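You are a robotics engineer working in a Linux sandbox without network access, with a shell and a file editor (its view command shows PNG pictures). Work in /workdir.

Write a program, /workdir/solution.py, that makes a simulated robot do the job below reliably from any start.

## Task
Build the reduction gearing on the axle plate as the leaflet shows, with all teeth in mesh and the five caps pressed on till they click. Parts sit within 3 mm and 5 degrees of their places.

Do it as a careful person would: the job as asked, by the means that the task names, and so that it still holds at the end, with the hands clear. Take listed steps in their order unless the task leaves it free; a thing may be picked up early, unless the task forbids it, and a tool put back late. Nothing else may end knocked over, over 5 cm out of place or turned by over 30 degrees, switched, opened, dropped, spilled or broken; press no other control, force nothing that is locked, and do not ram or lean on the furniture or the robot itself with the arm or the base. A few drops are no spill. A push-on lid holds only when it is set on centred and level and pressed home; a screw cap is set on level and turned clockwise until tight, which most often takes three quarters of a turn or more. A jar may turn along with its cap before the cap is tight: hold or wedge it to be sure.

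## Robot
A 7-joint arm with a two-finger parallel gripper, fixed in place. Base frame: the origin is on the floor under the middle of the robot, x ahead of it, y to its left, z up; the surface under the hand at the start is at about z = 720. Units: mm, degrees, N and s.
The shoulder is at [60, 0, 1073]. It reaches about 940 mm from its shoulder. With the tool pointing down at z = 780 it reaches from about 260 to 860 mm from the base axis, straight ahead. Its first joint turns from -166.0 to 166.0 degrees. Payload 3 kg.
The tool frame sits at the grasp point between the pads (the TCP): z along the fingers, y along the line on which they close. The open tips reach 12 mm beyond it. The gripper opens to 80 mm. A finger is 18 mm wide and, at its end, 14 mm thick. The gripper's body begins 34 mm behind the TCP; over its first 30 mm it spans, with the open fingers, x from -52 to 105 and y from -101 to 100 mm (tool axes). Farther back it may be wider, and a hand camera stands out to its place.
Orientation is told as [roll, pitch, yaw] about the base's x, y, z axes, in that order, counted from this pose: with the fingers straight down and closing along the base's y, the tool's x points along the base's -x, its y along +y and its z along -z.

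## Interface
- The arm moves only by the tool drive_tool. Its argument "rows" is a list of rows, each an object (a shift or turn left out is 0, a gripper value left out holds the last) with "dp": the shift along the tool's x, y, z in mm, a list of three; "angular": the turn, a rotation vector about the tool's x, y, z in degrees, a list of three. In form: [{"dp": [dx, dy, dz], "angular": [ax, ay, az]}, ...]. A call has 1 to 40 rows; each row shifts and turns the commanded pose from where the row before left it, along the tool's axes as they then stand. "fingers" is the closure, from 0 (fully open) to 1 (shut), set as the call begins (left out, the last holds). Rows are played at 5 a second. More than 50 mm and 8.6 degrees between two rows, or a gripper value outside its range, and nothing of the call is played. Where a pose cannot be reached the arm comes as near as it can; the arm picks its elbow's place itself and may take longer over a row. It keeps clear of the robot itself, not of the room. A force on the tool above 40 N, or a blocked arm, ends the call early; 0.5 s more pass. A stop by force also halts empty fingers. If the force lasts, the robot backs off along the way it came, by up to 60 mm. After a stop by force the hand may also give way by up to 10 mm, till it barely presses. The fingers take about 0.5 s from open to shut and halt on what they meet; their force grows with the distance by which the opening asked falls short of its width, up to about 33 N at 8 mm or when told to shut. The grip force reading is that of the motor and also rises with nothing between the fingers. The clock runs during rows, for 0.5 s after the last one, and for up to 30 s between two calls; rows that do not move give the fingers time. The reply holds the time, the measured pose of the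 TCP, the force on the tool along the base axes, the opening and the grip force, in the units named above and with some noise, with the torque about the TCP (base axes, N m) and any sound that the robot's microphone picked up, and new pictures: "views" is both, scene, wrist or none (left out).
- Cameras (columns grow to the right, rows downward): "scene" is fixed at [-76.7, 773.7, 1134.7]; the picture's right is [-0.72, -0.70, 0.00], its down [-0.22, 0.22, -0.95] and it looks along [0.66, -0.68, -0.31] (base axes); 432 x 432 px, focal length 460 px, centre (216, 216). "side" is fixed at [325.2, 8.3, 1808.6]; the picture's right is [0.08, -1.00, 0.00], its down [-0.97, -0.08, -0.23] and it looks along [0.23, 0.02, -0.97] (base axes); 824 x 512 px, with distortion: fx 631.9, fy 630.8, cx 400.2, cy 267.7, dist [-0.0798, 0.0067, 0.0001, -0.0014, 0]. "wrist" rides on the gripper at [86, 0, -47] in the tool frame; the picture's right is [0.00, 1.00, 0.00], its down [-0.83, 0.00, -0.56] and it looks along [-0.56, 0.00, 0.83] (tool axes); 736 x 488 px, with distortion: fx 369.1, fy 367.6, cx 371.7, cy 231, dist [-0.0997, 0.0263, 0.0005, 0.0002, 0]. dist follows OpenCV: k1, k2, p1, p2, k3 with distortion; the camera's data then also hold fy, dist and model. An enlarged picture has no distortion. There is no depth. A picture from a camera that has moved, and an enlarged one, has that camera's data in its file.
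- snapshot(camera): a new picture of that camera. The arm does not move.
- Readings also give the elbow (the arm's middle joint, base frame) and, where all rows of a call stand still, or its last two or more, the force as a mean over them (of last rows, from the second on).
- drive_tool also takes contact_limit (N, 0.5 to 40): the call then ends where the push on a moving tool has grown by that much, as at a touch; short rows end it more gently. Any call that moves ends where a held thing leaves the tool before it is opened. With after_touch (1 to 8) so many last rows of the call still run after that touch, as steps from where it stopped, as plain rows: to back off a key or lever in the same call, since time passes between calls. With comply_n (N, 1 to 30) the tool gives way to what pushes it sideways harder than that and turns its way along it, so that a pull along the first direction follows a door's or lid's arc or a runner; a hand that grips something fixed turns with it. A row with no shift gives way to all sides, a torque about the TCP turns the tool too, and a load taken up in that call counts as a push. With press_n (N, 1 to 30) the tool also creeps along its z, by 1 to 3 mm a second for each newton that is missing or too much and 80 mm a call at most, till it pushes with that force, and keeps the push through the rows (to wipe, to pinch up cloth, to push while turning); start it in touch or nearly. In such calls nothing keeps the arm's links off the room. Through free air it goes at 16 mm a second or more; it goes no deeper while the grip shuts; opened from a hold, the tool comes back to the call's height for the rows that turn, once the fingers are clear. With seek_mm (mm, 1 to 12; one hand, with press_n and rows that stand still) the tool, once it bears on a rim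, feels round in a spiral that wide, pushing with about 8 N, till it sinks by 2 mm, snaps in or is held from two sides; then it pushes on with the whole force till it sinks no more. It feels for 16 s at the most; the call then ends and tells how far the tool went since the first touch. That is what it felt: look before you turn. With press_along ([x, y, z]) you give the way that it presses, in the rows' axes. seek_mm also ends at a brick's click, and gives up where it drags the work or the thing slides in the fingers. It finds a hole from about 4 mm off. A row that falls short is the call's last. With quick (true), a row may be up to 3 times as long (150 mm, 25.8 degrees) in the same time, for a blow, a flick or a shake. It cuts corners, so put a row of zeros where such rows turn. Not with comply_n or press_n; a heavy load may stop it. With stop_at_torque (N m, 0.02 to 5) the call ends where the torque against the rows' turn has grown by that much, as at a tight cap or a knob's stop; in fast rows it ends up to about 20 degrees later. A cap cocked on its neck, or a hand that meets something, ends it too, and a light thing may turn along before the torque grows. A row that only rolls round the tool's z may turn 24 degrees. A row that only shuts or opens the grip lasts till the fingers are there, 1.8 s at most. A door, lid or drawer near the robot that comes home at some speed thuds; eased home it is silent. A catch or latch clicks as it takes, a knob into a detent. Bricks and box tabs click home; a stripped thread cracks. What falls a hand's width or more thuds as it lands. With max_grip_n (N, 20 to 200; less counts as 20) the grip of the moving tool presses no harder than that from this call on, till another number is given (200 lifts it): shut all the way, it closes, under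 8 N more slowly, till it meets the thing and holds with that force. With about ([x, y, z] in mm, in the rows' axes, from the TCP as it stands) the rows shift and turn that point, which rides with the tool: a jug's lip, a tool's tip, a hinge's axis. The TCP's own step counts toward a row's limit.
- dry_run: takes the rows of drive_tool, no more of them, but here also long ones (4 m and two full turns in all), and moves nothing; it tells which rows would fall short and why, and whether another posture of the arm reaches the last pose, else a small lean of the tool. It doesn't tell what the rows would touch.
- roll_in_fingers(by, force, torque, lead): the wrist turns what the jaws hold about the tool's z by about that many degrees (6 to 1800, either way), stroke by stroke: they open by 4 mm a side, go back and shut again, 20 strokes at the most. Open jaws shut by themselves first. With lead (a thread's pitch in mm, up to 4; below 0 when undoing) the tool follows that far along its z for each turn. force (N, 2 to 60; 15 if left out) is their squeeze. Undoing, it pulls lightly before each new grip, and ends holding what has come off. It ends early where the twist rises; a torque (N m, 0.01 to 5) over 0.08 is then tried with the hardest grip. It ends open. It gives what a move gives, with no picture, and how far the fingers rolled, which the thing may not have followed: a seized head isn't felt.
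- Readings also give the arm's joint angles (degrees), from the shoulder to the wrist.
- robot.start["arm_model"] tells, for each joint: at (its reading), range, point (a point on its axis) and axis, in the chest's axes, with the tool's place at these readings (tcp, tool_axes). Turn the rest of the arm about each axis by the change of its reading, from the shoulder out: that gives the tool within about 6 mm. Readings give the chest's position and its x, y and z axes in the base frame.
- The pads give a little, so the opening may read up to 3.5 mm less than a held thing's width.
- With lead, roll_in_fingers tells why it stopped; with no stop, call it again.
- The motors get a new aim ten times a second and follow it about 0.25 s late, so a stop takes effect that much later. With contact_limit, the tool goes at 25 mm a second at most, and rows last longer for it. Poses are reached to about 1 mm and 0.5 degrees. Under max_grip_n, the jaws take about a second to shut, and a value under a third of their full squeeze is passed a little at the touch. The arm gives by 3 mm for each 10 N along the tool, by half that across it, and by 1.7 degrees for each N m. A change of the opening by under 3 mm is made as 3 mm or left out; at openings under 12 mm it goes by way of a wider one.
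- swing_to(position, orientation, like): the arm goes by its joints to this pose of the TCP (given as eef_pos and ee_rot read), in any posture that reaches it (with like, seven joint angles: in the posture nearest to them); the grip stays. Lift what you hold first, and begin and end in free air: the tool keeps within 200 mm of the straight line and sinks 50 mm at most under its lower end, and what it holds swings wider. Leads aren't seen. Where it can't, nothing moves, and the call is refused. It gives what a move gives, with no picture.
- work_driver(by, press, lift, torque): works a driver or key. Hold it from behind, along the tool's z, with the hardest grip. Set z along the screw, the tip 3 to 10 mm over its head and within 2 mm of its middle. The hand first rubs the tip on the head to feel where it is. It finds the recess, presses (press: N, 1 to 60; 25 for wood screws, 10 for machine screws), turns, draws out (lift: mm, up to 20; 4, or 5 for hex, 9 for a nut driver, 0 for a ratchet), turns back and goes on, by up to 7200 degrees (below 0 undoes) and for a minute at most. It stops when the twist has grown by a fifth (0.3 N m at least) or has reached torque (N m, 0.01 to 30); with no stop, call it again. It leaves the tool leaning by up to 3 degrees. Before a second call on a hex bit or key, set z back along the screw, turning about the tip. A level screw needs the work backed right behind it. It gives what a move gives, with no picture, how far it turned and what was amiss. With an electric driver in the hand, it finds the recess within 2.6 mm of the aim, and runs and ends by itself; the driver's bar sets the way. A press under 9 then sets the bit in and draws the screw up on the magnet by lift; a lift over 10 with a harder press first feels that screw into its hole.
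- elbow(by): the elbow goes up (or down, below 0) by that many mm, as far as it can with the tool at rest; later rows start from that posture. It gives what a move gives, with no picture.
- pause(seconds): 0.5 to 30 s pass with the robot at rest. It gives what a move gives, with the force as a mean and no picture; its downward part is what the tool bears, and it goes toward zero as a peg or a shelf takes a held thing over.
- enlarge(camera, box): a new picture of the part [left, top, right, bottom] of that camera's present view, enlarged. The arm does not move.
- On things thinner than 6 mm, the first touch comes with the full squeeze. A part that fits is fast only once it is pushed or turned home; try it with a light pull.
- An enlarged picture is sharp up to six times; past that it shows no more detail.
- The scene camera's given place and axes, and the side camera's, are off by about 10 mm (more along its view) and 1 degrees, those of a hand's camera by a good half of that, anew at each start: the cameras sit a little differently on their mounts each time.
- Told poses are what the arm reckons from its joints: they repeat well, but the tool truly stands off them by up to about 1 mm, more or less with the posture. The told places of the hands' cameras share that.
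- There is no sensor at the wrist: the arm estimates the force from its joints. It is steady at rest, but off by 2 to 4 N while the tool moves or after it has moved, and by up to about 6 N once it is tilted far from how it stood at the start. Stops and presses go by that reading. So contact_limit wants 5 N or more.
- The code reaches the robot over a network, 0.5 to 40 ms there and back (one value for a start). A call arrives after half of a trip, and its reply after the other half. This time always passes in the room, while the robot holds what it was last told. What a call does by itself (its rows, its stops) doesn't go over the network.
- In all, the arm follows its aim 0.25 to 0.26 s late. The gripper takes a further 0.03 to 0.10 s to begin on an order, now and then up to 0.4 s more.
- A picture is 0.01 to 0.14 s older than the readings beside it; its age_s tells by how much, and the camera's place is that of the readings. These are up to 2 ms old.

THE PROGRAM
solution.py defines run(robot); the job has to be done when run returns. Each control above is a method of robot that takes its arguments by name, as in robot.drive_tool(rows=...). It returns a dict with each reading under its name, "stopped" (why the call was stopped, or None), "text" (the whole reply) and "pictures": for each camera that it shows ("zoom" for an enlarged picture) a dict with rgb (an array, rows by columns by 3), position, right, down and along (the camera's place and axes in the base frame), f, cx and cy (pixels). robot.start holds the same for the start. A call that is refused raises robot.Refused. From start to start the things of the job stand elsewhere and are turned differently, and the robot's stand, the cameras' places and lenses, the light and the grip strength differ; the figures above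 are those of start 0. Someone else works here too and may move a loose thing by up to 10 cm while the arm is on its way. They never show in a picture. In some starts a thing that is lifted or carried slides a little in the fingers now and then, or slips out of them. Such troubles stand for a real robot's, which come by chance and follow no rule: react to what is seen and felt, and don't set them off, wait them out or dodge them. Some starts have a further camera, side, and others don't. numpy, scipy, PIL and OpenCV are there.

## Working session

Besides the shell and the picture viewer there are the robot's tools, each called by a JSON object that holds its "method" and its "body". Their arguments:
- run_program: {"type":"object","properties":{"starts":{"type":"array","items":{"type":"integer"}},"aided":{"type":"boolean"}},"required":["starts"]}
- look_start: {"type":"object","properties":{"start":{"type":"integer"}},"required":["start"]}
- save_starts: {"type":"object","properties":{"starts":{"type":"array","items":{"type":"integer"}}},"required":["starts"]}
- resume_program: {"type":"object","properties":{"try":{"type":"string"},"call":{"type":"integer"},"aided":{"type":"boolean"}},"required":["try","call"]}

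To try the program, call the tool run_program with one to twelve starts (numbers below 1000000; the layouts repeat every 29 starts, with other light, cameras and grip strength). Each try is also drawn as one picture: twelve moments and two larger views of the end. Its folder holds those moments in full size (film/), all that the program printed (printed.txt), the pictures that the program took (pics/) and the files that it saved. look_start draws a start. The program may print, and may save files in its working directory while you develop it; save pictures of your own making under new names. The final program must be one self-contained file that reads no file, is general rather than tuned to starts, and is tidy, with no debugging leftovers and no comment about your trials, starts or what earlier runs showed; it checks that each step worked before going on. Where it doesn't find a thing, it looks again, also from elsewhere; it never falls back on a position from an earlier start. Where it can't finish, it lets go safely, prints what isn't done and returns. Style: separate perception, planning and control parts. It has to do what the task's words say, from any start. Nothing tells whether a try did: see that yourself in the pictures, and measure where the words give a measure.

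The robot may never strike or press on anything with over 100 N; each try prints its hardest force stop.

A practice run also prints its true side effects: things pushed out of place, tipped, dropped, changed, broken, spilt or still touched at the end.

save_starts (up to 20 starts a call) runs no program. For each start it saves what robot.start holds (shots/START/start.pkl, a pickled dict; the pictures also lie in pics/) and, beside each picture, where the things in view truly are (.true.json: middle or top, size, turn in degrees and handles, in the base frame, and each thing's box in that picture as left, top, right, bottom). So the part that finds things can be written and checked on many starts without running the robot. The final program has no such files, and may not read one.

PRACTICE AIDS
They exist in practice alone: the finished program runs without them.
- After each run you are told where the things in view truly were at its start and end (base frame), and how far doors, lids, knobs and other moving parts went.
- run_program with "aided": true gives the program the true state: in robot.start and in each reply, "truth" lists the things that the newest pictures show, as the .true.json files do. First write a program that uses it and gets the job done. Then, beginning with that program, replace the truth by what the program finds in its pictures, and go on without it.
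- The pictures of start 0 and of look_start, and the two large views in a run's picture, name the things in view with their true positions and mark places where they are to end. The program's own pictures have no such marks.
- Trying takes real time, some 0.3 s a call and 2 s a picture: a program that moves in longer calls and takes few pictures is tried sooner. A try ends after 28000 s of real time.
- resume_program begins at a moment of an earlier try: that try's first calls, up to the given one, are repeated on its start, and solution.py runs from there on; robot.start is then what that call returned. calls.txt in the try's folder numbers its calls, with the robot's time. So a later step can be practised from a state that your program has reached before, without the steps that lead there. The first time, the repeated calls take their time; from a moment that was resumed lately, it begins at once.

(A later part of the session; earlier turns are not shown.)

View /tmp/c.png

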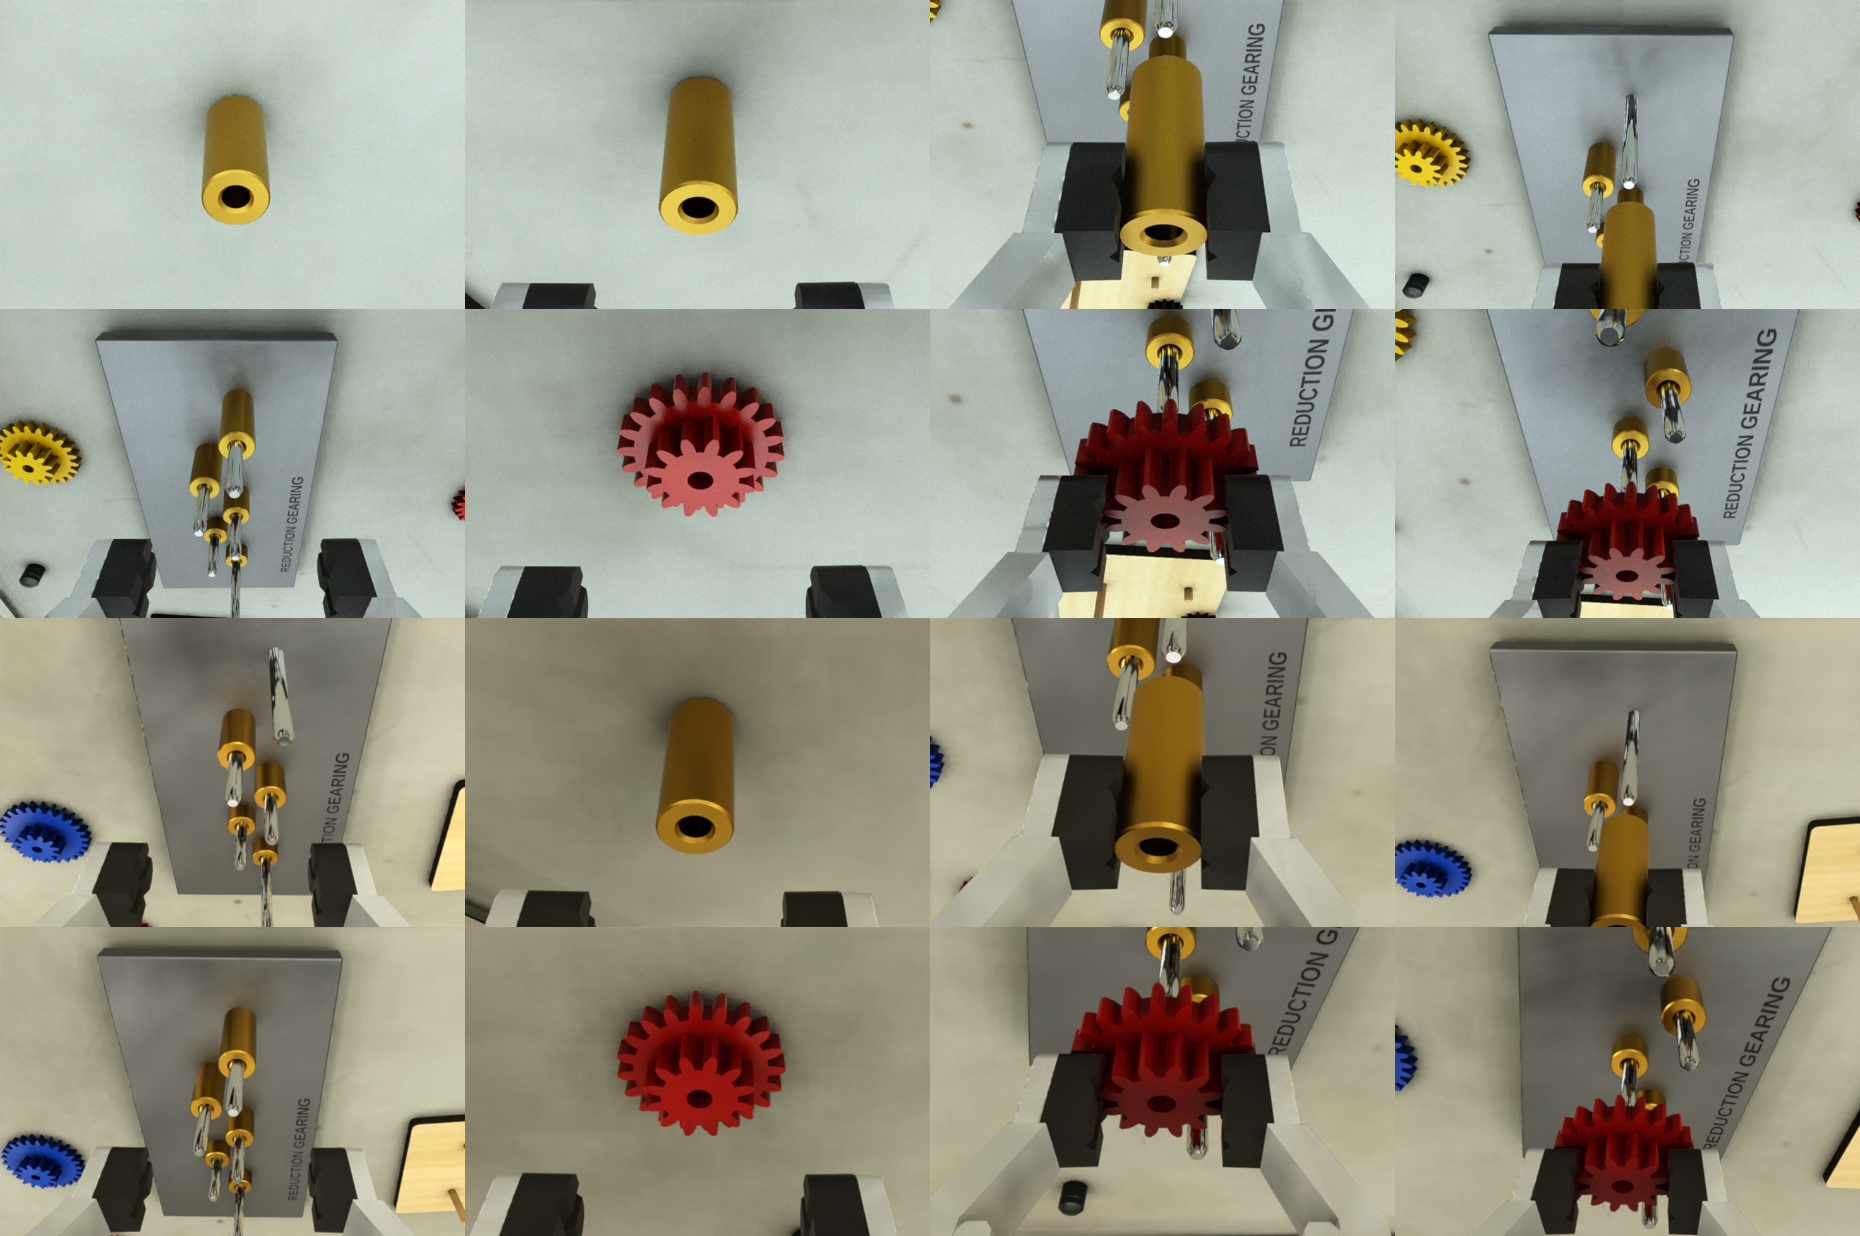

